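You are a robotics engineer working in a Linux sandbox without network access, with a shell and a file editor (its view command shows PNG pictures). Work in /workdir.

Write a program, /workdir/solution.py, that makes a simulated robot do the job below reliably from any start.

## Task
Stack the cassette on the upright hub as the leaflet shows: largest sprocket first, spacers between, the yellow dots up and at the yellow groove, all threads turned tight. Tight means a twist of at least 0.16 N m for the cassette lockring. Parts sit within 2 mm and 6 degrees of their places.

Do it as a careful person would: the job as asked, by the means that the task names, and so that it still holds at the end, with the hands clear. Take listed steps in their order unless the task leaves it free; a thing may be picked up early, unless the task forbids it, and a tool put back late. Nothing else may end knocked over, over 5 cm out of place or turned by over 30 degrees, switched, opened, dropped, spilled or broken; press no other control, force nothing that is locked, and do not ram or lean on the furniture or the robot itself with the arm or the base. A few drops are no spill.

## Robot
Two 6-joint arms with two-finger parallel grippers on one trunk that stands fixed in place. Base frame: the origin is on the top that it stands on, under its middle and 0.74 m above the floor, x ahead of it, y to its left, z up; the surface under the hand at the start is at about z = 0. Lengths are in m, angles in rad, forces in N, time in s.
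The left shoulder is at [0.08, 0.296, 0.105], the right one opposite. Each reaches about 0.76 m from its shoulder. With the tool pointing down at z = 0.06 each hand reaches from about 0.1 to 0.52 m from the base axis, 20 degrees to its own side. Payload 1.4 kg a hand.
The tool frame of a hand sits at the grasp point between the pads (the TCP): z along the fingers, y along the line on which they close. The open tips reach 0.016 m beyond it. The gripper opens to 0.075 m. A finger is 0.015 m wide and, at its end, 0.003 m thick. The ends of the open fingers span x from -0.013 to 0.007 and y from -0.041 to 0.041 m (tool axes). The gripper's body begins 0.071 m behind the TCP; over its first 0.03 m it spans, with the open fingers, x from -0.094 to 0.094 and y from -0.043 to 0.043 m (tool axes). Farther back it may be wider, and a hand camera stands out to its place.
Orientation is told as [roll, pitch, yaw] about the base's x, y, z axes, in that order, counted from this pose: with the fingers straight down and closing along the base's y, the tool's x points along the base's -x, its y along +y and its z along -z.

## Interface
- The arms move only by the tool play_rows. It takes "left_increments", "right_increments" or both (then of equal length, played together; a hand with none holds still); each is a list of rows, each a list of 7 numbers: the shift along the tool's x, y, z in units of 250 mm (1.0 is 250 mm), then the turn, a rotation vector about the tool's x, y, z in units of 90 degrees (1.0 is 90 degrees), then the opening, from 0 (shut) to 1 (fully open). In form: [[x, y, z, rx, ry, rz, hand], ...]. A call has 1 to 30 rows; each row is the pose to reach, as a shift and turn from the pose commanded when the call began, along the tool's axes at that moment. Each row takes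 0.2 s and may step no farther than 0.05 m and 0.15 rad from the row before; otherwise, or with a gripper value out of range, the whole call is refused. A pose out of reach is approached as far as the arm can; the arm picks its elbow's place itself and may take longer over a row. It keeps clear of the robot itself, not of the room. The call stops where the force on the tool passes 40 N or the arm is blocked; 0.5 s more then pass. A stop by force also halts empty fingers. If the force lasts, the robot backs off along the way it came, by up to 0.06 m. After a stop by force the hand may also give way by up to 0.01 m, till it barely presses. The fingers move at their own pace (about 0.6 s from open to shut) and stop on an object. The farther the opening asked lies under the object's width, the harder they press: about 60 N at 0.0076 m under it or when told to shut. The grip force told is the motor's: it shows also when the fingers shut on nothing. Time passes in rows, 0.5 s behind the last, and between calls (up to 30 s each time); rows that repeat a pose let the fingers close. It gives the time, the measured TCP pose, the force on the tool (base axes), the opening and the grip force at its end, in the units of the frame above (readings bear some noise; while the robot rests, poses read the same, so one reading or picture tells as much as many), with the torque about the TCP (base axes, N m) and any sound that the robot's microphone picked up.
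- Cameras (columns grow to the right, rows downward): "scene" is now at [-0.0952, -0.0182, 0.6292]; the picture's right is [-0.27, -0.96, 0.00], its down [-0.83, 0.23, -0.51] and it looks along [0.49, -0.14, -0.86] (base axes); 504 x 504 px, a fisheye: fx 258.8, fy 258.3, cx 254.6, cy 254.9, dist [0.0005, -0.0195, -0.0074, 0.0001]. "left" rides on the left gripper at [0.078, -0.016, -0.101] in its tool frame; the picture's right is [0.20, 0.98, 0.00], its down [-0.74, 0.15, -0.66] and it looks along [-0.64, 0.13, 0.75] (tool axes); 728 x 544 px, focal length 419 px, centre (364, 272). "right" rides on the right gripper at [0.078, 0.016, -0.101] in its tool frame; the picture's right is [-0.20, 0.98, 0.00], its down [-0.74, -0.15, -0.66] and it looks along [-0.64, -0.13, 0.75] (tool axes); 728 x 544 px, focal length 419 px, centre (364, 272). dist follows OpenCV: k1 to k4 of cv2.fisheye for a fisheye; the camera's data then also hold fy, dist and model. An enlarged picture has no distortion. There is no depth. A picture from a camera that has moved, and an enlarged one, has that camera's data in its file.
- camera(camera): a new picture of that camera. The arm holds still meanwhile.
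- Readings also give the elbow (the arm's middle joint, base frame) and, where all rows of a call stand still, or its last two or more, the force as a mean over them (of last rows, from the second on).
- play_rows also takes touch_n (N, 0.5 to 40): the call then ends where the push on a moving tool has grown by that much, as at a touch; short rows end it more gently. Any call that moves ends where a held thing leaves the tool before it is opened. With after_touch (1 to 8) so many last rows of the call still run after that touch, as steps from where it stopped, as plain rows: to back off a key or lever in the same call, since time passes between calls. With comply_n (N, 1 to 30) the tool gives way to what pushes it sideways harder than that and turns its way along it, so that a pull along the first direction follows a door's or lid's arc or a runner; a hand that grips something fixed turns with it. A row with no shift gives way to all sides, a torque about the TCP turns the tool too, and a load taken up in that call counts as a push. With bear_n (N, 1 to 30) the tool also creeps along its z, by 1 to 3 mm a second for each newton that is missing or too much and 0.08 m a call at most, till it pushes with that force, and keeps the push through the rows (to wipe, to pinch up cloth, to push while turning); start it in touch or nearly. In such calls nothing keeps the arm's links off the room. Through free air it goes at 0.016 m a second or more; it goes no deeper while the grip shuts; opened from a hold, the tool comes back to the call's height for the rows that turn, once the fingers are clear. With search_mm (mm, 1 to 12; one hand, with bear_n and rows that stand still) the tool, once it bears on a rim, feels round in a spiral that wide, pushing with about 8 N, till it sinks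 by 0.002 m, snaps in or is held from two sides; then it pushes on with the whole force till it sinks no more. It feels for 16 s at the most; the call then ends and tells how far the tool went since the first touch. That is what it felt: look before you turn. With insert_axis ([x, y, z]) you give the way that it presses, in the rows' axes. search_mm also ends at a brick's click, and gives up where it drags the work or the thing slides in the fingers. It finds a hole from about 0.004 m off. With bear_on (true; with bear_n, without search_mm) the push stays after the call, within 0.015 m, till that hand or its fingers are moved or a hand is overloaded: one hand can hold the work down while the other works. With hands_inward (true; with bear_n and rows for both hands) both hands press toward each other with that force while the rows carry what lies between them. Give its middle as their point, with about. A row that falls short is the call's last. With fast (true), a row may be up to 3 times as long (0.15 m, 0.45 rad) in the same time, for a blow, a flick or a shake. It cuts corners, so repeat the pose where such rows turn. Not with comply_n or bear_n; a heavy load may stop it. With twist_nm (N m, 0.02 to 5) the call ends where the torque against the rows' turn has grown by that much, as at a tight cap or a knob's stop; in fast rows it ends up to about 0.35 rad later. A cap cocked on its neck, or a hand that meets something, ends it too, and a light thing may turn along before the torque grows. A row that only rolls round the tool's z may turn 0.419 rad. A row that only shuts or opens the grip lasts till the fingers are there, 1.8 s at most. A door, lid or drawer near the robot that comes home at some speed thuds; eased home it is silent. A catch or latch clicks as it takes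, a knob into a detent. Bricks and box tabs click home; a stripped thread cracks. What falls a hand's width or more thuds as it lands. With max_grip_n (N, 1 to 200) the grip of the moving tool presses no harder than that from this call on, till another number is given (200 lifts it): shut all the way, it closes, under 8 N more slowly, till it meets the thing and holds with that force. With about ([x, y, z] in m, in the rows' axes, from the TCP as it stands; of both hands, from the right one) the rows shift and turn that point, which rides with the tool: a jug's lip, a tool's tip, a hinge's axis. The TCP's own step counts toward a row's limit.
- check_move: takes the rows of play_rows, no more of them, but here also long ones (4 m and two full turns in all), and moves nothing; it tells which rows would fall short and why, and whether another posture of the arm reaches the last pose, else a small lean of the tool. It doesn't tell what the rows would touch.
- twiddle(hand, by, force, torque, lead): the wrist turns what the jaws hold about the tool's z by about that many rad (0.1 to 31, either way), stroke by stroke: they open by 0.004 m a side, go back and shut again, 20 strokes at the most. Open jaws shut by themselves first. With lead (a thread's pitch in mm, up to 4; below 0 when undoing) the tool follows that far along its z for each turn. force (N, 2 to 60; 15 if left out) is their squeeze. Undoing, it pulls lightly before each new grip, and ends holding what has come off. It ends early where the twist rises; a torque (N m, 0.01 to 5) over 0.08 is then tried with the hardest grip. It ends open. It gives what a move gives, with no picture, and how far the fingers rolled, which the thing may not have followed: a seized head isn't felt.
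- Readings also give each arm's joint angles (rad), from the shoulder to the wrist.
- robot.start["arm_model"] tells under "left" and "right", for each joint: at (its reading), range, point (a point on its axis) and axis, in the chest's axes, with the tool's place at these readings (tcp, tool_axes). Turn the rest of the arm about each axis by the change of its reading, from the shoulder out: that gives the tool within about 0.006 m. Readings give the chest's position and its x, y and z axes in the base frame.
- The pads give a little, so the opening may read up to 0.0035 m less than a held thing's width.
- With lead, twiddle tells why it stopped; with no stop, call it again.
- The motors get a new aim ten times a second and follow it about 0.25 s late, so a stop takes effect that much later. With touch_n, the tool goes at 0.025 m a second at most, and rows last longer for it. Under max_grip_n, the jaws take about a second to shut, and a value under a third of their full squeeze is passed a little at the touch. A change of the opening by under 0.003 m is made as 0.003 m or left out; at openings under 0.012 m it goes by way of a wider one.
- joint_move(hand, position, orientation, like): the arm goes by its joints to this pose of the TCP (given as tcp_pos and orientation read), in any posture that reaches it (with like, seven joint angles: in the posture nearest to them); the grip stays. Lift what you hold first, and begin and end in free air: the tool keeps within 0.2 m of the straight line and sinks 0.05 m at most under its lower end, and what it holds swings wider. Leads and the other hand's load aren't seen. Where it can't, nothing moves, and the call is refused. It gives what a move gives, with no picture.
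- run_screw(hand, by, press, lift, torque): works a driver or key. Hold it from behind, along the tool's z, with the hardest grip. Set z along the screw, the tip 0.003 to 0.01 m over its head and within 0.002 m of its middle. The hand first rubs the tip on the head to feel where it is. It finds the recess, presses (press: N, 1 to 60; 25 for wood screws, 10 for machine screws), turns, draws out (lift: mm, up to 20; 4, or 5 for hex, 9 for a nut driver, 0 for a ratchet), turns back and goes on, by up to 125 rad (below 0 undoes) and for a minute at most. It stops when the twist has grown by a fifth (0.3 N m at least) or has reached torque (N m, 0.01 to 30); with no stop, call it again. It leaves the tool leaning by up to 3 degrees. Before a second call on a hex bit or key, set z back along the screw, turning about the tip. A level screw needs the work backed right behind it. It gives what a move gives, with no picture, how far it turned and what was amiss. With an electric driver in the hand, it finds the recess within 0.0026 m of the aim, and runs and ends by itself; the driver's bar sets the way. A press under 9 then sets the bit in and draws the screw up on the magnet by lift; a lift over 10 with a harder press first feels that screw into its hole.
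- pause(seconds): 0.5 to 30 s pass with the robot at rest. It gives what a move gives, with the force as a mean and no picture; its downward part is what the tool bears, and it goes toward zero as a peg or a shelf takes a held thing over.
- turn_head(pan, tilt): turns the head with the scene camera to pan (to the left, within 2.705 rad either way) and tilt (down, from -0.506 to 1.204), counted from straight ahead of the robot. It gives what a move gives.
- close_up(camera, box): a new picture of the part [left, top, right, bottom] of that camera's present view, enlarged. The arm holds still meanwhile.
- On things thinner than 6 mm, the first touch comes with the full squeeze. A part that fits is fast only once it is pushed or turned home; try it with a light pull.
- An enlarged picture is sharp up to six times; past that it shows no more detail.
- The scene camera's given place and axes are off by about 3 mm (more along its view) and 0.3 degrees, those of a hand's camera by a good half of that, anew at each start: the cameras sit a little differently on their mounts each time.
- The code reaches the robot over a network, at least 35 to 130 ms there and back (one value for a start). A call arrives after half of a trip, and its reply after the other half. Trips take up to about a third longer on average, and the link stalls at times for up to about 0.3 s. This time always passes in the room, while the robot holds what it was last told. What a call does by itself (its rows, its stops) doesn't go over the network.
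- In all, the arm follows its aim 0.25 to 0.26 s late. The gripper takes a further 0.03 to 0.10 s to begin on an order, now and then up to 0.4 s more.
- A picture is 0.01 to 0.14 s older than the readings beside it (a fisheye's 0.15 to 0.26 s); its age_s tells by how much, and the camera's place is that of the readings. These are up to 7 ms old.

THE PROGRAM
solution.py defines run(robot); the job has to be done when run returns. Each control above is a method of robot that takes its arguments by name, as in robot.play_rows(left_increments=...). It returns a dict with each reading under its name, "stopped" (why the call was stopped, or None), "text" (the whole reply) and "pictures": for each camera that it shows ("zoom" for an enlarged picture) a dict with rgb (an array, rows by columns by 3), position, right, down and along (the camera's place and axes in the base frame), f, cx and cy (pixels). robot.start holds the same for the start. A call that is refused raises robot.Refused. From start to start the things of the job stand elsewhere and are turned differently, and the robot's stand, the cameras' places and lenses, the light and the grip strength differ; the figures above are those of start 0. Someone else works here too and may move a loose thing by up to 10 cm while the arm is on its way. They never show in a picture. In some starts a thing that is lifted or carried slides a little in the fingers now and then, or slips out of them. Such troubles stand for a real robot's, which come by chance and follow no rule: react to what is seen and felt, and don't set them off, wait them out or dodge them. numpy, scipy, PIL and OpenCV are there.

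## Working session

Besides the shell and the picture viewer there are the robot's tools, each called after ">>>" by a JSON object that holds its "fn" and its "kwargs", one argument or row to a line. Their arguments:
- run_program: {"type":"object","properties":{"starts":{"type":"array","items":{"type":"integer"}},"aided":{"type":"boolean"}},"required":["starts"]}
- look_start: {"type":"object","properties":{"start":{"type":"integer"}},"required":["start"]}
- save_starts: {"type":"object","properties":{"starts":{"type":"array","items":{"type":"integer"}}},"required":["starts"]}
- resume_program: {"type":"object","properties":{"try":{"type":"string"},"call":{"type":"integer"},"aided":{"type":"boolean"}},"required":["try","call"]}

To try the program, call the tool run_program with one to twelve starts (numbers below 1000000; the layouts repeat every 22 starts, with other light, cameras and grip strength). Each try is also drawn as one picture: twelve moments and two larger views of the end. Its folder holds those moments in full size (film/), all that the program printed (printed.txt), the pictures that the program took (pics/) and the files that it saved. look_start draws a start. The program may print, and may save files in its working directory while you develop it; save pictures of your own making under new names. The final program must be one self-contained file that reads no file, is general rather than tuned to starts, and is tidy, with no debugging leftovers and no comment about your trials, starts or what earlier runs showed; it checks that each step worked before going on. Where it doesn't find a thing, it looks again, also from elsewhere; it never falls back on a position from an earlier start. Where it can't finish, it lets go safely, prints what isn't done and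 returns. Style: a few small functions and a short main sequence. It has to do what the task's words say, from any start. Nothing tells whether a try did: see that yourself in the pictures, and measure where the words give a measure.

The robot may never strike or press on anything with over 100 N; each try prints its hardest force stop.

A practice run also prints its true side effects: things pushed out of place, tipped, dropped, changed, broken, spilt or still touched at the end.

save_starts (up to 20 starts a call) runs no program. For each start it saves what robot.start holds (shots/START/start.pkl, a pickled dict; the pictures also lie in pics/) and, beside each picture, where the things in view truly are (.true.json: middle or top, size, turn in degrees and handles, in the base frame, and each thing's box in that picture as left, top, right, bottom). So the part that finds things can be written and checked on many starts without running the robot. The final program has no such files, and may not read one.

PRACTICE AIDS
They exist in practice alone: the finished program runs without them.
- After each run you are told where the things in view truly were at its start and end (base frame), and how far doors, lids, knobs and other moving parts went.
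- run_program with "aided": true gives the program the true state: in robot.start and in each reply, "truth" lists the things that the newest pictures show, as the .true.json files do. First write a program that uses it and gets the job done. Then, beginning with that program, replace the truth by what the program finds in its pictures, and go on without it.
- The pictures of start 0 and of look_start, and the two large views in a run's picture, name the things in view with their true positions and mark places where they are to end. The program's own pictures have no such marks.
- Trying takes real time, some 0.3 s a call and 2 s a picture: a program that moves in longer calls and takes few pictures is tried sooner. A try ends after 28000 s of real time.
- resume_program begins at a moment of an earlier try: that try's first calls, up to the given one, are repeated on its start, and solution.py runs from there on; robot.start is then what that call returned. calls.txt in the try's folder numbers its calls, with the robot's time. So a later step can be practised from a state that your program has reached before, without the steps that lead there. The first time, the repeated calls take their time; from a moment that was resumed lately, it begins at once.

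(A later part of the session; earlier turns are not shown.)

```bash
cd /workdir && cat src/e_survey.py src/f_bench.py src/g_plan.py
```

```text
# ---------------------------------------------------------------- the bench, seen from the head

CELL = 0.004
GROUND = np.stack(np.meshgrid(np.arange(-0.12, 0.76, CELL), np.arange(-1.04, 0.72, CELL), 0, indexing="ij"), -1)[:, :, 0]


def colours(view, height):
    """Maps of the bench at that height: where it shows mat, wood, paper and yellow."""
    spots = view.pixels(GROUND + height * Z)
    rgb = sample(view.smooth, spots) * view.shows(spots)[..., None]
    total = rgb.sum(-1) + 0.02
    red, green, blue = np.moveaxis(rgb, -1, 0) / total
    mat = green - red > 0.035
    return {"mat": mat, "wood": (red - green > 0.03) & (red - green < 0.2) & (green - blue > 0.045),
            "paper": (total > 1.7 * np.median(total[mat])) & (abs(red - blue) < 0.09) & ~mat,
            "yellow": (np.minimum(red, green) - blue) * total}


def find_plank(wood, half, open_end=0.0):
    """The pose of the wooden rectangle with these half sizes, and how well it fits.

    That much of its far end may be hidden."""
    span = np.arange(-60, 61) * CELL
    spots = np.stack(np.meshgrid(span, span, 0, indexing="ij"), -1)[:, :, 0]
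    found = []
    for angle in np.radians(np.arange(-50, 50, 1.5)):
        local = apply(turn(Z, -angle), spots)
        out = (abs(local[..., :2]) - half).max(-1)
        shown = local[..., 0] < half[0] - open_end if open_end else True
        border = shown * np.clip(-out / CELL * 2, -1, 1) * (abs(out) < 0.014)
        pattern = border / abs(border).sum() + 0.5 * (out < 0) / (out < 0).sum()
        score = cv2.filter2D(wood.astype(np.float32), -1, pattern.astype(np.float32), borderType=cv2.BORDER_CONSTANT)
        best = np.unravel_index(score.argmax(), score.shape)
        found.append((pose(GROUND[best]) @ turn(Z, angle), score[best]))
    return max(found, key=lambda candidate: candidate[1])


def yellow_spots(view, count=8):
    """Places where the hub may stand: thin yellow marks at the height of its groove."""
    yellow = colours(view, HUB_HEIGHT - 0.018)["yellow"]
    ridge = ndimage.gaussian_filter(yellow, 1) - ndimage.maximum_filter(ndimage.minimum_filter(yellow, 4), 8)
    ridge[(ridge < ndimage.maximum_filter(ridge, 9)) | (GROUND[..., 0] < 0.12)] = -1
    return GROUND.reshape(-1, 3)[np.argsort(-ridge.ravel())[:count]] + (0.016, 0, HUB_HEIGHT)


class Clutter:
    """Whatever else stands on the bench: leaflets that lean back, and things up to a hand's width high."""

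    def __init__(self, view, known):
        low = colours(view, 0.05)
        other = ~low["mat"] & ~low["wood"] & (GROUND[..., 0] > 0.2)
        paper = colours(view, 0)["paper"] & (GROUND[..., 0] > 0.2)
        eye = view.place[:3, 3]
        for mask, level_of_map in ((other, 0.05), (paper, 0)):
            heights = (np.arange(0, 0.19, 0.015) - level_of_map) / (eye[2] - level_of_map)
            spots = GROUND[mask] + level_of_map * Z
            sight = spots[:, None] + heights[:, None] * (eye - spots)[:, None]
            sight = np.concatenate([sight, np.full(sight.shape[:2] + (1,), 0.02)], -1)
            mask[mask] = np.min([solid.gap(sight) for solid in known], 0) > 0
        paper = ndimage.binary_opening(paper, iterations=2)
        behind = np.cumsum(np.maximum.accumulate(paper), 0) * CELL
        height = np.maximum(0.11 * ndimage.binary_opening(other, iterations=2), np.minimum(1.9 * behind, 0.28))
        filled = height[::2, ::2, None] > np.arange(0.004, 0.45, 2 * CELL)
        self.distance = ndimage.distance_transform_edt(~filled) * 2 * CELL - CELL

    def gap(self, balls):
        cells = np.moveaxis((balls[..., :3] - GROUND[0, 0] - 0.004 * Z) / (2 * CELL), -1, 0)
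        return (ndimage.map_coordinates(self.distance, cells, order=1, mode="nearest") - balls[..., 3]).min(-1)


class Bench:
    """Where the things are and how far the work has got."""

    def __init__(self, robot):
        self.robot = robot
        self.hub = self.rack = self.board = self.clutter = self.picture = None
        self.parts = cassette()
        self.racked, self.stacked = [part for part in self.parts if part.peg is None], []
        self.arms = left, right = Arm(robot, "left", self.obstacles), Arm(robot, "right", self.obstacles)
        left.other, right.other = right, left

    def slot(self, part):
        """The pose that a sprocket has in the rack with its dot at the top."""
        place = [(3 - TEETH.index(part.teeth)) * SLOT_PITCH, 0, RACK_FLOOR + part.radius - 0.0003]
        return self.rack @ pose(place) @ turn(Y, -np.pi / 2)

    def note_racked(self, part, T):
        """Takes the rack's place and a sprocket's roll from that sprocket's pose."""
        part.rolled = -np.arctan2(T[2, 1], T[2, 0])
        self.rack = turn(Z, np.arctan2(-T[1, 2], -T[0, 2]))
        self.rack = moved(self.rack, T[:3, 3] - self.slot(part)[:3, 3])

    def things(self):
        solids = [("hub", post(self.hub[:3, 3], 0.0175, 0, HUB_HEIGHT)),
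                  ("flange", post(self.hub[:3, 3], 0.035, 0, HUB_HEIGHT + SHOULDER - 0.006)),
                  ("foot", Solid(lifted(self.hub, -HUB_HEIGHT), [0.055, 0.055, 0.01])),
                  ("rack", Solid(self.rack, [*RACK_HALF, 0.028])), ("board", Solid(self.board, [*BOARD_HALF, 0.03]))]
        solids += [(part.name, part.disc(self.slot(part))) for part in self.racked]
        solids += [(part.name, part.disc(part.loose)) for part in self.parts if part.loose is not None]
        return solids + [("hub", part.disc(lifted(self.hub, part.seat))) for part in self.stacked if part.teeth]

    def obstacles(self):
        room = [("room", Solid(pose(place), [9, 9, 9])) for place in (-9 * Z, 9.7 * X, 9.82 * Y)]
        if self.clutter is None:
            return room + [("unknown", Solid(pose(0.63 * X), [0.5, 9, 0.18]))]
        return room + [("clutter", self.clutter)] + self.things()

    def hub_model(self):
        """What shows of the hub, with the topmost sprocket on it."""
        top = [part for part in self.stacked if part.teeth][-1:]
        rims = [placed(beside_hub(part.rim, -part.seat), pose(part.seat * Z))[0] for part in top]
        return hub_model(-self.stacked[-1].seat - SPACER / 2 if top else 0.036) + rims

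    def look(self, point=None, size=None):
        """A picture from the head, enlarged to a square of that size round the point."""
        if point is None:
            self.picture = self.robot.camera(camera="scene")["pictures"]["scene"]
            return View(self.picture)
        return View(enlarge(self.robot, "scene", self.picture, camera_pose(self.picture), point, size))

    def find_hub(self, view):
        for spot in yellow_spots(view):
            close, model = self.look(spot, 0.19), hub_model()
            fit = close.fit(model, close.slide(model, pose(spot) @ turn(Z, np.pi), 0.025), [0.01] * 3 + [0.001] * 3)
            fit = close.fit(model, close.at_height(fit.place, HUB_HEIGHT), [0.01, 0.01, 0.0001, 0.001, 0.001, 0.003])
            if fit.share > 0.55:
                return fit.place
        return None

    def survey(self):
        """Finds hub, rack and board, turning the head if need be."""
        self.arms[0].park()
        self.arms[1].park(OUT_OF_SIGHT)
        for pan in (-0.3, -0.8, 0.2):
            self.robot.turn_head(pan=pan, tilt=1.0)
            self.robot.pause(seconds=0.5)
            view = self.look()
            wood = colours(view, 0.012)["wood"]
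            (rack, rack_match), (board, board_match) = find_plank(wood, RACK_HALF, 0.06), find_plank(wood, BOARD_HALF)
            self.hub = self.find_hub(view) if self.hub is None else self.hub
            self.rack, self.board = rack if rack_match > 0.6 else self.rack, board if board_match > 0.6 else self.board
            if not any(thing is None for thing in (self.hub, self.rack, self.board)):
                self.clutter = self.clutter or Clutter(view, [solid for _, solid in self.things()])
                return
        raise Trouble("hub, rack and board were not all found")


# ---------------------------------------------------------------- choosing grips (tool poses in a part's frame)

ENOUGH_ROOM, LEAST_ROOM, SCANT_ROOM, WORTHLESS = 0.02, 0.005, 0.002, -0.2
PINCH_OPENING = 0.02
FINGER_CORNERS = np.array([(0.007, 0, 0.016), (-0.005, 0, 0.016), (-0.02, 0, 0), (-0.04, 0, -0.025)])
STEP = np.radians(5)
ANGLES, SKEWS, SLOT_LEANS = STEP * np.arange(-26, 27), 3 * STEP * np.arange(-7, 8), (0, 0.12, -0.12)
LEANS, AROUND = np.radians([-25, -20, -15, -10, 7.5, 10, 15, 20, 25, 30, 35, 40, 45]), np.radians(np.arange(-180, 180, 10))
STROKE = np.radians(np.arange(0, 140, 10))
HOVER, HIGH_HOVER = 0.024, 0.04


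def least_room(arm, poses, width, *near):
    return np.minimum(arm.room(arm.inverse(np.array(poses)), width, near).min(0), ENOUGH_ROOM)


def worth(room):
    return room + 30 * np.minimum(room - LEAST_ROOM, 0)


def best(values):
    return np.unravel_index(values.argmax(), values.shape)


def pinches(part):
    """Grips on a sprocket's faces, by skew, side and angle: the hand comes from angle, the tips lie skew farther round."""
    skew, side, angle = np.meshgrid(SKEWS, (1, -1), ANGLES, indexing="ij")
    back, across = polar(1, angle), np.multiply.outer(side, Z)
    axes = np.stack([np.cross(back, across), across, -back], -1)
    depth = min(np.clip(0.3 * part.radius, 0.014, 0.02), part.radius - 0.023)
    return pose(polar(part.radius - depth, angle + skew) + 0.016 * back, axes)


def drawn_back(part, grip, aside=0.0):
    """The pose in which the fingers of a pinch have just left the sprocket, outward or that far aside."""
    way = apply(turn(Z, aside), unit((grip @ pose(0.016 * Z))[..., None, :3, 3] * (1, 1, 0)))[..., 0, :]
    corner = apply(grip, FINGER_CORNERS)
    ahead = (corner * way[..., None, :]).sum(-1)
    inside = np.maximum((part.radius + 0.012) ** 2 - (corner**2).sum(-1) + ahead**2, 0)
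    return moved(grip, way * (np.sqrt(inside) - ahead * (inside > 0)).max(-1)[..., None])


def is_pinch(grip):
    return abs(grip[..., 2, 1]) > 0.9


def clear_of(part, grip, height=0.03):
    """The pose from which a grip is begun."""
    return np.where(is_pinch(grip)[..., None, None], drawn_back(part, grip), lifted(grip, -np.sign(grip[..., 2, 2]) * height))


def room_at_hub(bench, arm, part, grips):
    """The large sprockets go on in a pinch that keeps off their bore, the other parts by their edges."""
    if part.peg is not None:
        return least_room(arm, [lifted(bench.hub, height) @ grips for height in (HOVER + 0.006, part.seat)], part.span + 0.008, "hub")
    low = lifted(bench.hub, part.seat + 0.005)
    poses = [lifted(bench.hub, HIGH_HOVER) @ grips, low @ grips, low @ drawn_back(part, grips)]
    off_bore = norm(apply(grips, FINGER_CORNERS)[..., :2], axis=-1).min(-1) - 0.0185
    return np.where(is_pinch(grips), np.minimum(least_room(arm, poses, 0.006, "hub"), 4 * off_bore), 0)


def out_of_slot(part, lean):
    """The steps, in its slot's axes, by which a sprocket leaves it; leaning it at last lets the wrist reach higher."""
    bottom = -part.radius * X
    heights, leans = np.array([(0, 0.006, 0.012, 0.017, 0.021), (0, 0.15 * lean, 0.4 * lean, 0.7 * lean, lean)])
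    return pose(bottom + np.outer(heights, X)) @ turn(Y, leans) @ pose(-bottom)


def room_to_lift(arm, part, slot, grips):
    """For each of the leans; since a leaning sprocket may wedge, that never counts as roomy."""
    rooms = [least_room(arm, [slot @ step @ grips for step in out_of_slot(part, lean)[2::2]], PLATE, part.name) for lean in SLOT_LEANS]
    return np.array([np.minimum(room, LEAST_ROOM) if lean else room for lean, room in zip(SLOT_LEANS, rooms)])


def pinch_rooms(bench, arm, part):
    """All pinches and the room that they leave in the slot, on the way out and at the hub."""
    grips, slot = pinches(part), bench.slot(part)
    in_slot = least_room(arm, [slot @ grips, slot @ drawn_back(part, grips)], PINCH_OPENING, part.name)
    return grips, in_slot, np.minimum(in_slot, room_to_lift(arm, part, slot, grips).max(0)), room_at_hub(bench, arm, part, grips)


def plan_pinch(bench, part):
    """The next thing to do with a sprocket in the rack: an arm, a pinch in the slot's axes and a turn.

    With no turn the sprocket goes to the hub. Else it has to be turned in its slot first, since no
    hand can both take it out and put it on with the dot at the groove. If no turn helps, it is handed over."""
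    rooms = [(arm, *pinch_rooms(bench, arm, part)) for arm in bench.arms]
    rolls = np.subtract.outer(ANGLES, ANGLES) - part.rolled
    effort = np.where(abs(rolls) > STEP / 2, 0.005 + 0.003 * abs(rolls), 0) + 0.003 * SKEWS[:, None, None, None] ** 2
    ways = []
    for arm, grips, _, out, at_hub in rooms:
        value = worth(np.minimum(out[..., :, None], np.maximum(at_hub, SCANT_ROOM)[..., None, :])) + 0.1 * out[..., None] - effort
        ways.append((value.max(), arm, grips[best(value)[:3]], rolls[best(value)[2:]]))
    value, arm, grip, needed = max(ways, key=lambda way: way[0])
    if value < WORTHLESS:
        raise Trouble(f"no hand can take {part.name} from the rack")
    return (arm, grip, 0) if abs(needed) <= STEP / 2 else plan_roll(part, rooms, needed)


def plan_roll(part, rooms, needed):
    strokes = []
    for (arm, grips, in_slot, _, _), steps in itertools.product(rooms, range(1, int(abs(needed) / STEP) + 2)):
        room = np.lib.stride_tricks.sliding_window_view(in_slot, steps + 1, -1).min(-1)
        angle = min(steps * STEP, abs(needed))
        value = worth(room) - 0.001 * SKEWS[:, None, None] ** 2 + 0.03 * angle / abs(needed)
        skew, side, first = best(value)
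        strokes.append((value.max(), arm, grips[skew, side, first + steps * (needed < 0)], np.sign(needed) * angle))
    value, arm, grip, angle = max(strokes, key=lambda stroke: stroke[0])
    if value < WORTHLESS:
        raise Trouble(f"no hand can turn {part.name} in its slot")
    return arm, grip, angle


def edge_grip(angle, lean, below):
    """A grip across a flat part's rim with the fingers' lower corners, which reach that far below its middle."""
    lean = np.asarray(lean, float)
    inward = np.clip(below / np.tan(2 * lean), 0, 0.004)
    touch = np.stack([np.where(lean > 0, 0.006, -0.004) - below * np.sin(lean) - inward * np.cos(lean), 0 * lean,
                      0.015 - below * np.cos(lean) + inward * np.sin(lean)], -1)
    return turn(Z, angle) @ turn(Y, -lean) @ DOWN @ pose(-touch)


def edge_grips(part):
    """By lean and angle: beside the rib that carries a ring, across two teeth, or from a large sprocket's bore to a tooth."""
    below = 0.0025 if part.seat < -0.006 else 0.002
    if not part.teeth:
        return edge_grip(AROUND[part.threaded | (abs(np.sin(AROUND)) < 0.9)], LEANS[:, None], below)
    tips = polar(part.radius, np.pi / 2 + np.arange(part.teeth) * 2 * np.pi / part.teeth)
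    if part.peg is None:
        bore = tips * (1 - part.span / part.radius)
        first, second = np.r_[tips, bore], np.r_[bore, tips]
    else:
        steps = [step for step in range(part.teeth) if abs(step - part.teeth / 2) <= 1]
        first, second = np.tile(tips, (len(steps), 1)), np.concatenate([np.roll(tips, step, 0) for step in steps])
    x, y, _ = (first - second).T
    return pose((first + second) / 2) @ edge_grip(np.arctan2(-x, y), LEANS[:, None], below)


def free_turn(rooms):
    """From the room at each of the clockwise steps of STROKE: how far the hand can go."""
    return STROKE[np.cumprod(np.array(rooms[1:]) > 0.01, 0).sum(0)]


def lies_flat(part, place):
    """Whether a loose part leaves no room for the fingertips under its rim."""
    return part.loose is not None and not part.threaded and part.radius * norm(place[:2, 2]) < 0.003


def plan_edge_grip(bench, part, place):
    """An arm, its grip on a part that lies at the place, and how far a ring is best turned on the way to the hub.

    A grip that doesn't suit the hub will do if there is no other; the part is handed over then."""
    grips, turns = turn(Y, np.pi * (place[2, 2] < 0)) @ edge_grips(part), turn(Z, [0] if part.teeth else AROUND)
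    near = ["board"] if part.loose is None else ["board", "rack", "foot", "room", part.name]
    off_lean = 0.1 * abs(LEANS - 0.7) if lies_flat(part, place) else 0.03 * abs(LEANS - 0.44)
    ways = []
    for arm in bench.arms:
        at_place = least_room(arm, [lifted(place, height) @ grips for height in (0, 0.015, 0.03)], part.span + 0.008, *near)
        at_hub = np.maximum(room_at_hub(bench, arm, part, turns[:, None, None] @ grips), SCANT_ROOM)
        value = worth(at_place) + worth(at_hub) - 0.8 * np.maximum(at_place, at_hub) + 0.2 * np.minimum(at_place, at_hub)
        value -= 0.001 * sum(norm(arm.inverse(T @ grips)[..., 4:], axis=-1) for T in (place, bench.hub @ turns[:, None, None]))
        value -= off_lean[:, None] + 0.1 * abs(place @ grips)[..., 2, 1]
        if part.threaded:
            value += 0.02 * np.sqrt(free_turn([np.roll(at_hub, k, 0) for k in range(len(STROKE))]))
        elif part.teeth:
            value -= 0.5 * norm((grips @ pose(0.012 * Z))[..., :2, 3], axis=-1) * (part.peg is not None)
        else:
            value -= 0.01 * grips[..., 0, 1] ** 8
        ways.append((value.max(), arm, grips[best(value)[1:]], turns[best(value)[0]]))
    value, arm, grip, turned = max(ways, key=lambda way: way[0])
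    if value < WORTHLESS:
        raise Trouble(f"no hand can pick up {part.name}")
    return arm, grip, turned


def free_face(hold):
    """Whether the face of a held part that is open to view is that of the dot (1) or the back (-1)."""
    return -1 if hold[2, 2] < -0.5 else 1


def plan_hand_over(bench, giver):
    """A pose for the held part, and a grip in which the other hand takes it there: one that suits the hub if it can."""
    part, taker, n = giver.part, giver.other, 20000
    grips = (pinches(part)[3:-3] if part.peg is None else turn(Y, [0, np.pi])[:, None, None] @ edge_grips(part)).reshape(-1, 4, 4)
    at_hub, width = np.maximum(room_at_hub(bench, taker, part, grips), 0), PINCH_OPENING if part.peg is None else part.span + 0.008
    places = pose(RANDOM.uniform((0.2, -0.15, 0.25), (0.45, 0.15, 0.45), (4000, 3)), Rotation.random(4000, RANDOM).as_matrix())
    places = places[least_room(giver, [places @ giver.hold, places @ clear_of(part, giver.hold)], giver.width + 0.01) > 0.015]
    places, chosen = RANDOM.choice(places, n), RANDOM.choice(len(grips), n, p=(at_hub + 0.002) / (at_hub + 0.002).sum())
    room = least_room(taker, [places @ grips[chosen], places @ clear_of(part, grips[chosen])], width, "hand")
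    places, chosen, room = (values[np.argsort(-room)[:800]] for values in (places, chosen, room))
    apart = gap_between(*[np.concatenate(arm.balls(arm.inverse(places @ hold), opening, arm.error), -2)
                          for arm, hold, opening in ((giver, giver.hold, giver.width + 0.01), (taker, grips[chosen], width))])
    in_view = free_face(giver.hold) * (places[:, :3, 2] * unit(taker.base + 0.3 * Z - places[:, :3, 3])).sum(1)
    value = worth(np.minimum(room, apart)) + 0.1 * np.minimum(apart, 0.05) + at_hub[chosen] + 0.03 * np.minimum(in_view, 0.5)
    if value.max() < WORTHLESS:
        raise Trouble(f"the hands can't pass {part.name}")
    return places[value.argmax()], grips[chosen[value.argmax()]]
```

```bash
cd /workdir && cat src/h_rack.py src/i_hub.py
```

```text
# ---------------------------------------------------------------- calibrating an arm

def direction(arm, point, aside, elevation):
    """From the point up toward the arm's shoulder, turned aside by that angle."""
    x, y, _ = arm.base - point
    return polar(np.cos(elevation), np.arctan2(y, x) + aside) + np.sin(elevation) * Z


def fitted_error(arm, hub, sightings):
    def misses(error):
        tools = [links(arm.base + error[6:], q + error[:6])[-1] for q, _, _ in sightings]
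        return np.concatenate([weight @ untwist(inv(tool @ seen) @ hub) for tool, (_, seen, weight) in zip(tools, sightings)]
                              + [error / ERROR_SPREAD])
    return optimize.least_squares(misses, arm.error, x_scale=ERROR_SPREAD, loss="soft_l1").x


def calibrate(bench, arm):
    """Finds the arm's errors from three looks at the hub, so that it has the hub where the head sees it."""
    middle, sightings = bench.hub[:3, 3] - 0.01 * Z, []
    for aside, elevation in ((0, 0.9), (0.9, 0.6), (-0.9, 0.6), (0, 0.5), (0.5, 1.0), (-0.5, 1.0)):
        arm.travel(arm.vantage(middle, direction(arm, middle, aside, elevation), 0.17))
        view = arm.look(middle, 0.09 if sightings else 0.14)
        fit = view.find(cap_model(), hub_model(), bench.hub, 0.03, [0.008] * 3 + [0.03 if sightings else 0.08] * 3)
        if fit.share > 0.5:
            doubt = inv(fit.firmness) + np.diag(np.square([0.0005] * 3 + [0.012] * 3))
            sightings.append((joints(arm.base, arm.reading), inv(arm.tool) @ fit.place, inv(np.linalg.cholesky(doubt))))
            arm.error = fitted_error(arm, bench.hub, sightings)
        if len(sightings) == 3:
            return
    raise Trouble(f"the {arm.hand} camera does not find the hub")


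# ---------------------------------------------------------------- taking a sprocket from the rack

def dot_turns(view, part, T, reach):
    """T, turned by up to reach teeth either way, and how yellow the dot's place is for each turn."""
    turns = T @ turn(Z, np.arange(-reach, reach + 1) * 2 * np.pi / part.teeth)
    return turns, sample(view.tint("dot"), view.pixels((turns @ dot_place(part.teeth))[:, None, :3, 3])).ravel()


def by_dot(view, part, T, guess, reach):
    """A sprocket's rim fits as well some teeth farther round; its dot tells which turn is right, or else the guess."""
    pitch = 2 * np.pi / part.teeth
    turns, yellow = dot_turns(view, part, T @ turn(Z, pitch * np.rint(heading(inv(T) @ guess) / pitch)), reach)
    return turns[yellow.argmax() if yellow.max() > yellow[reach] + 0.08 else reach]


def by_face(view, part, T):
    """For a sprocket that may lie either way up: where no dot shows, it is taken to be on the other face."""
    facing = T @ turn(Y, np.pi * ((inv(T) @ view.place)[2, 3] < 0))
    turns, yellow = dot_turns(view, part, facing, part.teeth // 2)
    part.dot_known = yellow.max() > np.median(yellow) + 0.08
    return turns[yellow.argmax()] if part.dot_known else facing @ turn(Y, np.pi)


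def spot_racked(bench, arm, part, near):
    """The pose of a sprocket in its slot, seen from close to the tool pose near."""
    guess = bench.slot(part) @ turn(Z, part.rolled)
    arm.travel(arm.vantage(guess[:3, 3], bench.rack[:3, :3] @ (-0.5, 0, 1), 0.1 + 1.6 * part.radius, near=near), FULL_OPENING)
    view, model = arm.look(guess[:3, 3], 2 * part.radius + 0.04), sprocket_model(part.teeth, guess[2, :3])
    fit = best_fit(view.find(mark, model, guess, 0.02, [0.006] * 3 + [0.03, 0.03, 0.15]) for mark in (part.mark, model[:1]))
    if fit.share < 0.48:
        raise Trouble(f"{part.name} is not seen in the rack")
    return by_dot(view, part, fit.place, guess, 2)


def plumb(part, T):
    """T, tipped about the sprocket's foot till it stands upright."""
    foot = pose(-part.radius * X)
    return T @ foot @ turn(Y, -np.arctan2(T[2, 2], T[2, 0])) @ inv(foot)


def pinch(arm, part, place, grip):
    arm.travel(place @ drawn_back(part, grip), PINCH_OPENING)
    arm.move(place @ grip, 0.012, rest=1)
    arm.settle(place @ grip, height=0.0012)
    arm.grip(0)
    arm.relax()
    if not 0.0003 < arm.width < 0.003:
        raise Trouble(f"the fingers have missed {part.name}")


def pinch_racked(arm, part, slot, grip):
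    """Pinches a sprocket and stands it up, since it would wedge where it leans; gives the slot's pose as felt."""
    pinch(arm, part, slot, grip)
    slot = plumb(part, arm.tool @ inv(grip))
    arm.move(slot @ grip, 0.004)
    return slot


def roll_in_slot(arm, part, slot, grip, angle):
    """Turns a pinched sprocket just clear of the slot's floor, and lets it stand again."""
    down = slot @ turn(Z, angle)
    arm.follow([*lifted(slot, 0.005) @ turn(Z, np.linspace(0, angle, int(abs(angle) / 0.1) + 2)) @ grip] + [down @ grip] * 2)
    part.rolled += angle
    arm.grip(PINCH_OPENING)
    arm.move(down @ drawn_back(part, grip), 0.012)


def lift_from_slot(bench, arm, part, slot, grip):
    """Step by step, as the arm sags under the sprocket."""
    way = slot @ out_of_slot(part, SLOT_LEANS[room_to_lift(arm, part, slot, grip).argmax()]) @ grip
    try:
        for step in way[1:]:
            arm.move(arm.lag @ step, 0.004)
            arm.settle(step, 0.003, 0.003)
    except Trouble:
        arm.barred.append(arm.inverse(way[0]))
        arm.move(way[0], 0.005)
        raise
    bench.racked = [other for other in bench.racked if other is not part]
    arm.take(part, turn(Z, -part.rolled) @ grip, way)


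def rise_from_rack(arm):
    """Takes the held sprocket's foot straight up, so that it can't catch on the rack; the hand tips as its wrist needs."""
    foot = pose(arm.held[:3, 3] - arm.part.radius * Z)
    moves = np.c_[np.tile(0.03 * Z, (1000, 1)), RANDOM.normal(0, 0.2, (1000, 3))]
    ways = np.array([foot @ twist(share * moves) @ inv(foot) @ arm.tool for share in (0.25, 0.5, 0.75, 1)])
    rooms = np.minimum(arm.room(arm.inverse(ways)), ENOUGH_ROOM)
    chosen = np.argmax(rooms.mean(0) + rooms.min(0) - 0.01 * norm(moves[:, 3:], axis=1))
    if rooms[:, chosen].min() > 0:
        arm.follow(arm.lag @ ways[:, chosen])


def fetch_racked(bench, part):
    """A hand looks before it grips, and the plan is made anew after each look."""
    seen = {}
    for _ in range(30):
        arm, grip, angle = plan_pinch(bench, part)
        arm.other.park()
        if arm not in seen:
            seen[arm] = spot_racked(bench, arm, part, bench.slot(part) @ drawn_back(part, grip))
            bench.note_racked(part, seen[arm])
            continue
        bench.note_racked(part, seen[arm])
        slot = pinch_racked(arm, part, seen[arm] @ turn(Z, -part.rolled), grip)
        if not angle:
            lift_from_slot(bench, arm, part, slot, grip)
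            return rise_from_rack(arm)
        roll_in_slot(arm, part, slot, grip, angle)
        seen = {}
    raise Trouble(f"{part.name} could not be turned in the rack")


# ---------------------------------------------------------------- taking a part that lies flat

TILTS = twist(np.c_[np.zeros((12, 3)), polar(np.tile((0.25, 0.5), 6), np.arange(12) * np.pi / 6)])


def spot_flat(arm, part, guess, reach):
    """The pose of a part that faces the camera, even if it hangs askew; a ring keeps the turn of the guess."""
    view, shifts = arm.look(guess[:3, 3], 2 * part.radius + 2 * reach), [reach / 4] * 3
    fit = view.find(part.rim, part.rim, guess, reach, shifts + [0.03, 0.03, 0.06])
    if fit.share < 0.48:
        fit = best_fit(view.find(part.rim, part.rim, tilted, reach, shifts + [0.12] * 3) for tilted in [guess, *guess @ TILTS])
    if fit.share < 0.43:
        raise Trouble(f"{part.name} is not seen in its place")
    if part.teeth:
        T = by_dot(view, part, fit.place, guess, part.teeth // 2) if part.dot_known else by_face(view, part, fit.place)
        return view.fit(part.model, T, shifts + [0.03, 0.03, 0.06]).place
    return fit.place @ turn(Z, heading(inv(fit.place) @ guess))


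def grip_edges(arm, part, T):
    """Lightly at first: the soft joints may still creep, and a hard grip that sits too high would flip the part."""
    for _ in range(4):
        with contextlib.suppress(Trouble):
            arm.settle(T)
        arm.follow([arm.tool] * 2, part.span - 0.003)
        if abs(arm.tool - T)[2, 3] < 0.001:
            break
        arm.grip(part.span + 0.008)
    arm.grip(0)
    arm.relax()
    if not part.fits(arm.width):
        raise Trouble(f"the fingers have missed {part.name}")


def approach(arm, part, place, grip):
    close = place @ clear_of(part, grip, 0.008)
    arm.follow([*line(arm.aim, close, 0.01), *line(close, place @ grip, 0.004)])


def hover_over(bench, part, place):
    """Looks at a part from where its grip begins, and plans anew if it lies otherwise; gives its pose and the plan."""
    for _ in range(4):
        arm, grip, turned = plan_edge_grip(bench, part, place)
        arm.other.park()
        arm.travel(place @ clear_of(part, grip), part.span + 0.008)
        guess, place = place, spot_flat(arm, part, place, 0.022)
        if norm(untwist(inv(guess) @ place)[3:]) < 0.15:
            return place, arm, grip, turned
    raise Trouble(f"{part.name} is not seen clearly")


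def fetch_flat(bench, part):
    """After a miss the fingers go a little deeper."""
    guess = bench.board @ part.peg if part.loose is None else part.loose
    place, arm, grip, turned = hover_over(bench, part, guess)
    if part.loose is None and place[2, 2] > np.cos(0.1):
        bench.board = moved(bench.board, (place - guess)[:3, 3])
    place, part.misses = lifted(place, -0.0008 * min(part.misses, 2)), part.misses + 1
    if not lies_flat(part, place):
        approach(arm, part, place, grip)
        grip_edges(arm, part, place @ grip)
    elif part.peg is None:
        prop_on_rack(bench, arm, part, place, grip)
        raise Trouble(f"{part.name} lies too flat for a firm grip")
    else:
        catch_rim(arm, part, place @ grip)
    way = lifted(arm.aim, np.arange(6) * 0.006)
    arm.take(part, turned @ grip, way)
    arm.follow(way[1:])


# ---------------------------------------------------------------- putting a part on the hub

PUSH, ON_RIM, ASTRIDE = 0.006, 0.0006, 0.038


def wiggle(arm, goal, radius, dither, circles):
    """Takes the held part to goal while it circles and turns to and fro, since it sticks under a plain push."""
    share = np.arange(1, 10 * circles + 1) / (10 * circles)
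    start, angle = arm.aim @ inv(arm.hold), 2 * np.pi * circles * share
    way = start @ twist(np.outer(np.minimum(share * circles, 1), untwist(inv(start) @ goal)))
    radii = radius * np.sqrt(abs(np.sin(np.pi * share)))
    arm.follow(way @ pose(polar(radii, angle)) @ turn(Z, dither * np.sin(2 * angle)) @ arm.hold)


def height_over(arm, hub):
    return (inv(hub) @ arm.held)[2, 3]


def lower(arm, hub, height):
    """Takes the held part down the hub's axis, and takes up the soft joints' lag on the way."""
    for above in (0.009, 0.005, 0.002, 0):
        arm.move(arm.lag @ lifted(hub, height + above) @ arm.hold, 0.006, rest=1)


def slip_on(arm, hub, depth):
    """Works the held part down the hub to that depth; gives the height that it got to.

    While the part rests on the hub's rim, the circles grow and are kept round the middle."""
    height, stuck = 0.003, 0
    lower(arm, hub, height)
    lag, push = arm.lag, PUSH
    while height > depth and stuck < (1 if height < min(depth + 0.006, -0.004) else 4):
        wiggle(arm, lag @ lifted(hub, height - push), 0.001 * (1 + stuck), 0.025 + 0.008 * stuck, 1 + stuck)
        before, height = height, height_over(arm, hub)
        stuck, on_rim = 0 if height < before - 0.002 else stuck + 1, height > -0.001
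        lag, push = moved(lag, (hub - arm.held)[:3, 3] * (on_rim, on_rim, 0)), PUSH - 0.002 * on_rim
    return height


def find_hub_again(bench, view):
    model = bench.hub_model()
    fit = view.find(model, model, bench.hub, 0.012, [0.004] * 3 + [0.02] * 3)
    if fit.share < 0.28:
        raise Trouble("the hub is not seen")
    return fit.place


def watchers(bench, idle):
    """Ways to look at the hub: from the head and, if it finds a place for that, from the idle hand."""
    top = bench.hub[:3, 3]
    try:
        idle.travel(idle.vantage(top, direction(idle, top, 0, 0.85), 0.3, 0.35))
        error = bench.hub @ inv(find_hub_again(bench, idle.look(top - 0.02 * Z, 0.17)))
    except Trouble:
        idle.park()
        return [bench.look]

    def look(point, size):
        view = idle.look(point, size)
        return View(view.picture, error @ view.place)
    return [bench.look, look]


def seen_pinch(arm, looks, guess, height_doubt):
    """The hold as the watchers see it; each of them is in doubt about the distance."""
    part, firmness, pull = arm.part, np.diag(np.array([0.01, 0.01, height_doubt, 0.1, 0.1, 0.1]) ** -2), np.zeros(6)
    for look in looks:
        view = look(guess[:3, 3], 2 * part.radius + 0.05)
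        fit = view.find(part.model, part.model, guess, 0.02, [0.003] * 3 + [0.05, 0.05, 0.04])
        if fit.share > 0.4:
            depth = np.r_[0.01 * (inv(guess) @ view.place)[:3, 3], 0, 0, 0]
            weight = inv(inv(fit.firmness) + np.outer(depth, depth) + np.diag(np.repeat([0.0003, 0.005], 3) ** 2))
            firmness, pull = firmness + weight, pull + weight @ untwist(inv(guess) @ by_dot(view, part, fit.place, guess, 2))
    if not pull.any():
        raise Trouble(f"{part.name} is not seen in the hand")
    return inv(guess @ twist(np.linalg.solve(firmness, pull))) @ arm.tool


def swung_pinch(arm, looks):
    """The hold of a sprocket that has swung round the fingertips."""
    part, tips = arm.part, pose((arm.hold @ pose(0.012 * Z))[:3, 3])
    guesses, found = arm.held @ tips @ turn(Z, np.arange(-1.6, 1.6, 0.1)) @ inv(tips), []
    for look in looks:
        view = look((arm.held @ tips)[:3, 3], 4 * part.radius)
        found += [(view, view.find(part.rim, part.rim, guess, 0.012, [0.003] * 3 + [0.05] * 3), guess) for guess in guesses]
    view, fit, guess = max(found, key=lambda candidate: candidate[1].share)
    if fit.share < 0.4:
        raise Trouble(f"{part.name} is not seen in the hand")
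    return inv(by_dot(view, part, view.at_height(fit.place, guess[2, 3]), guess, 4)) @ arm.tool


def put_on_pinched(bench, arm):
    """The hand's own camera sees a pinched sprocket edge on, so the other cameras line it up."""
    part, hub = arm.part, bench.hub
    arm.travel(lifted(hub, HIGH_HOVER) @ arm.hold)
    looks = watchers(bench, arm.other)
    arm.move(arm.lag @ lifted(hub, 0.02) @ arm.hold, rest=2)
    try:
        arm.hold = seen_pinch(arm, looks, arm.held, 0.003)
    except Trouble:
        arm.move(lifted(arm.aim, HIGH_HOVER - 0.02), rest=2)
        arm.hold = swung_pinch(arm, looks)
        raise
    for _ in range(4):
        if slip_on(arm, hub, part.seat + 0.005) < -0.007:
            return
        arm.move(lifted(arm.aim, PUSH / 2), rest=2)
        arm.hold = seen_pinch(arm, looks, lifted(arm.held, ON_RIM - height_over(arm, hub)), 0.0005)
        arm.move(lifted(arm.aim, 0.014), 0.005)
    raise Trouble(f"{part.name} does not go on the hub")


def leave_pinched(bench, arm):
    """Lets the sprocket slide down the last bit, and draws the fingers off it by the roomiest way."""
    part, down, arm.part = arm.part, level(arm.held), None
    arm.follow(lifted(down, np.array([0.002, 0.004, 0.004])) @ arm.hold, 0.012)
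    ways = lifted(down, 0.004) @ drawn_back(part, arm.hold, np.array([0, 0.4, -0.4, 0.8, -0.8]))
    arm.move(ways[least_room(arm, [ways], 0.012, "hub").argmax()], 0.006)


def line_up(bench, arm):
    """Goes over the hub and looks at it and the held part with the hand's camera; gives the hub's pose."""
    part = arm.part
    arm.travel(lifted(bench.hub, HOVER + 0.006 * part.threaded) @ arm.hold)
    view = arm.look(bench.hub[:3, 3] + 0.008 * Z, 0.11)
    held = view.find(part.mark, part.model, arm.held, 0.005, [0.002] * 3 + [0.04, 0.04, 0.06])
    if held.share < 0.35:
        raise Trouble(f"{part.name} is not seen in the hand")
    unturned = turn(Z, 0 if part.teeth else heading(inv(held.place) @ arm.held))
    arm.hold = inv(held.place @ unturned) @ arm.tool
    return find_hub_again(bench, view)


def feel_rim(arm, hub):
    """The height that the held part reads when it is set down beside the middle, on the hub's rim."""
    lower(arm, moved(hub, 0.004 * X), 0.004)
    arm.move(lifted(arm.aim, -0.003 - PUSH), 0.003, rest=1)
    height = height_over(arm, hub)
    arm.move(lifted(arm.aim, 0.014), 0.005)
    return height


def let_go(arm, rise):
    arm.part = None
    arm.relax()
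    arm.grip(min(arm.width + 0.01, FULL_OPENING))
    arm.move(lifted(arm.aim, rise), 0.008)


def put_on_by_edge(bench, arm):
    part, hub = arm.part, line_up(bench, arm)
    rim = feel_rim(arm, hub) if part.seat > -0.008 else ON_RIM
    on = rim - np.clip(-0.4 * part.seat, 0.0013, 0.0045)
    if slip_on(arm, hub, min(on, rim + part.seat)) > on:
        raise Trouble(f"{part.name} does not go on the hub")


def leave_edges(bench, arm):
    let_go(arm, 0.012 - arm.part.seat)


def is_seated(bench, part):
    """Whether the head sees the part lie level in its place; its height follows from its being on the hub's axis."""
    guess, model = lifted(bench.hub, part.seat), beside_hub(part.model, -part.seat)
    view = bench.look(guess[:3, 3], 2 * part.radius + 0.05)
    fit = view.find(model, model, guess, 0.008, [0.002] * 3 + [0.03, 0.03, 0.02])
    sight, off = fit.place[:3, 3] - view.place[:3, 3], (fit.place - guess)[:3, 3]
    height = off[2] - sight[2] * (off[:2] @ sight[:2]) / (sight[:2] @ sight[:2])
    return fit.share > 0.35 and height < 0.0025 and fit.place[2, 2] > np.cos(0.09)


def rub_home(bench, part):
    """Rubs a part that hangs on the hub with a fingertip on each side of the hub."""
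    grips = edge_grip(*grid(AROUND, LEANS), 0)
    poses = [lifted(bench.hub, height) @ grips for height in (HOVER + 0.006, part.seat)]
    rooms = np.array([least_room(arm, poses, ASTRIDE, "hub") for arm in bench.arms])
    hand, grip = best(rooms + RANDOM.uniform(0, 0.003, len(grips)) - 0.03 * abs(grips[:, 2, 0] + 0.4))
    arm = bench.arms[hand]
    arm.hold = grips[grip]
    arm.travel(lifted(bench.hub, HOVER) @ arm.hold, ASTRIDE)
    slip_on(arm, find_hub_again(bench, arm.look(bench.hub[:3, 3], 0.11)), part.seat)
    lift_off(bench, arm)


# ---------------------------------------------------------------- the lockring

ON_THREAD, LEAD, TIGHT = 0.008, 0.00106, 0.35


def stroke(bench, arm, press=0.0):
    """Turns the held lockring clockwise as far as the hand can go; tells whether the twist has stopped it."""
    span = free_turn(room_at_hub(bench, arm, arm.part, turn(Z, -STROKE) @ arm.hold))
    angles = np.linspace(0, span, int(span / 0.05) + 2)[1:]
    way = lifted(arm.aim @ inv(arm.hold), -press - angles * LEAD / (2 * np.pi)) @ turn(Z, -angles)
    reason = arm.play(way @ arm.hold, twist_nm=TIGHT)
    if reason and "torque" not in reason:
        raise Trouble("the hand was held up at the lockring")
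    return bool(reason)


def turn_back(arm, hub, hold, height):
    angles = np.linspace(heading(inv(hub) @ arm.aim @ inv(hold)), 0, 20)
    arm.follow(lifted(hub, height) @ turn(Z, angles) @ hold)


def start_thread(bench, arm):
    """Presses the lockring on the hub, gives it a first turn, and pulls to feel whether the thread has taken it."""
    hub = line_up(bench, arm)
    lower(arm, hub, ON_THREAD + 0.0025)
    wiggle(arm, arm.lag @ lifted(hub, ON_THREAD - 0.004), 0.001, 0, 1)
    if stroke(bench, arm):
        turn_back(arm, hub, arm.hold, ON_THREAD)
        raise Trouble("the lockring jams on its thread")
    low = arm.tool
    arm.move(lifted(arm.aim, (low - arm.aim)[2, 3] + 0.007), 0.003, rest=1)
    if (arm.tool - low)[2, 3] > 0.003:
        raise Trouble("the lockring does not catch its thread")
    arm.move(low, 0.003)


def tighten(bench, arm):
    """Stroke by stroke, till the twist has stopped two in a row."""
    part, hold, stops = arm.part, arm.hold, 0
    ring = pose(arm.held[:3, 3], bench.hub[:3, :3])
    for _ in range(60):
        let_go(arm, 0.003)
        if stops == 2:
            return arm.move(lifted(arm.aim, 0.02), 0.008)
        turn_back(arm, ring, hold, 0.003)
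        with contextlib.suppress(Trouble):
            ring = level(spot_flat(arm, part, ring, 0.008))
            arm.move(ring @ hold, 0.004)
            grip_edges(arm, part, ring @ hold)
            arm.part, arm.hold = part, inv(ring) @ arm.tool
            stops = stops + 1 if stroke(bench, arm, 0.001) else 0
    raise Trouble("the lockring does not get tight")
```

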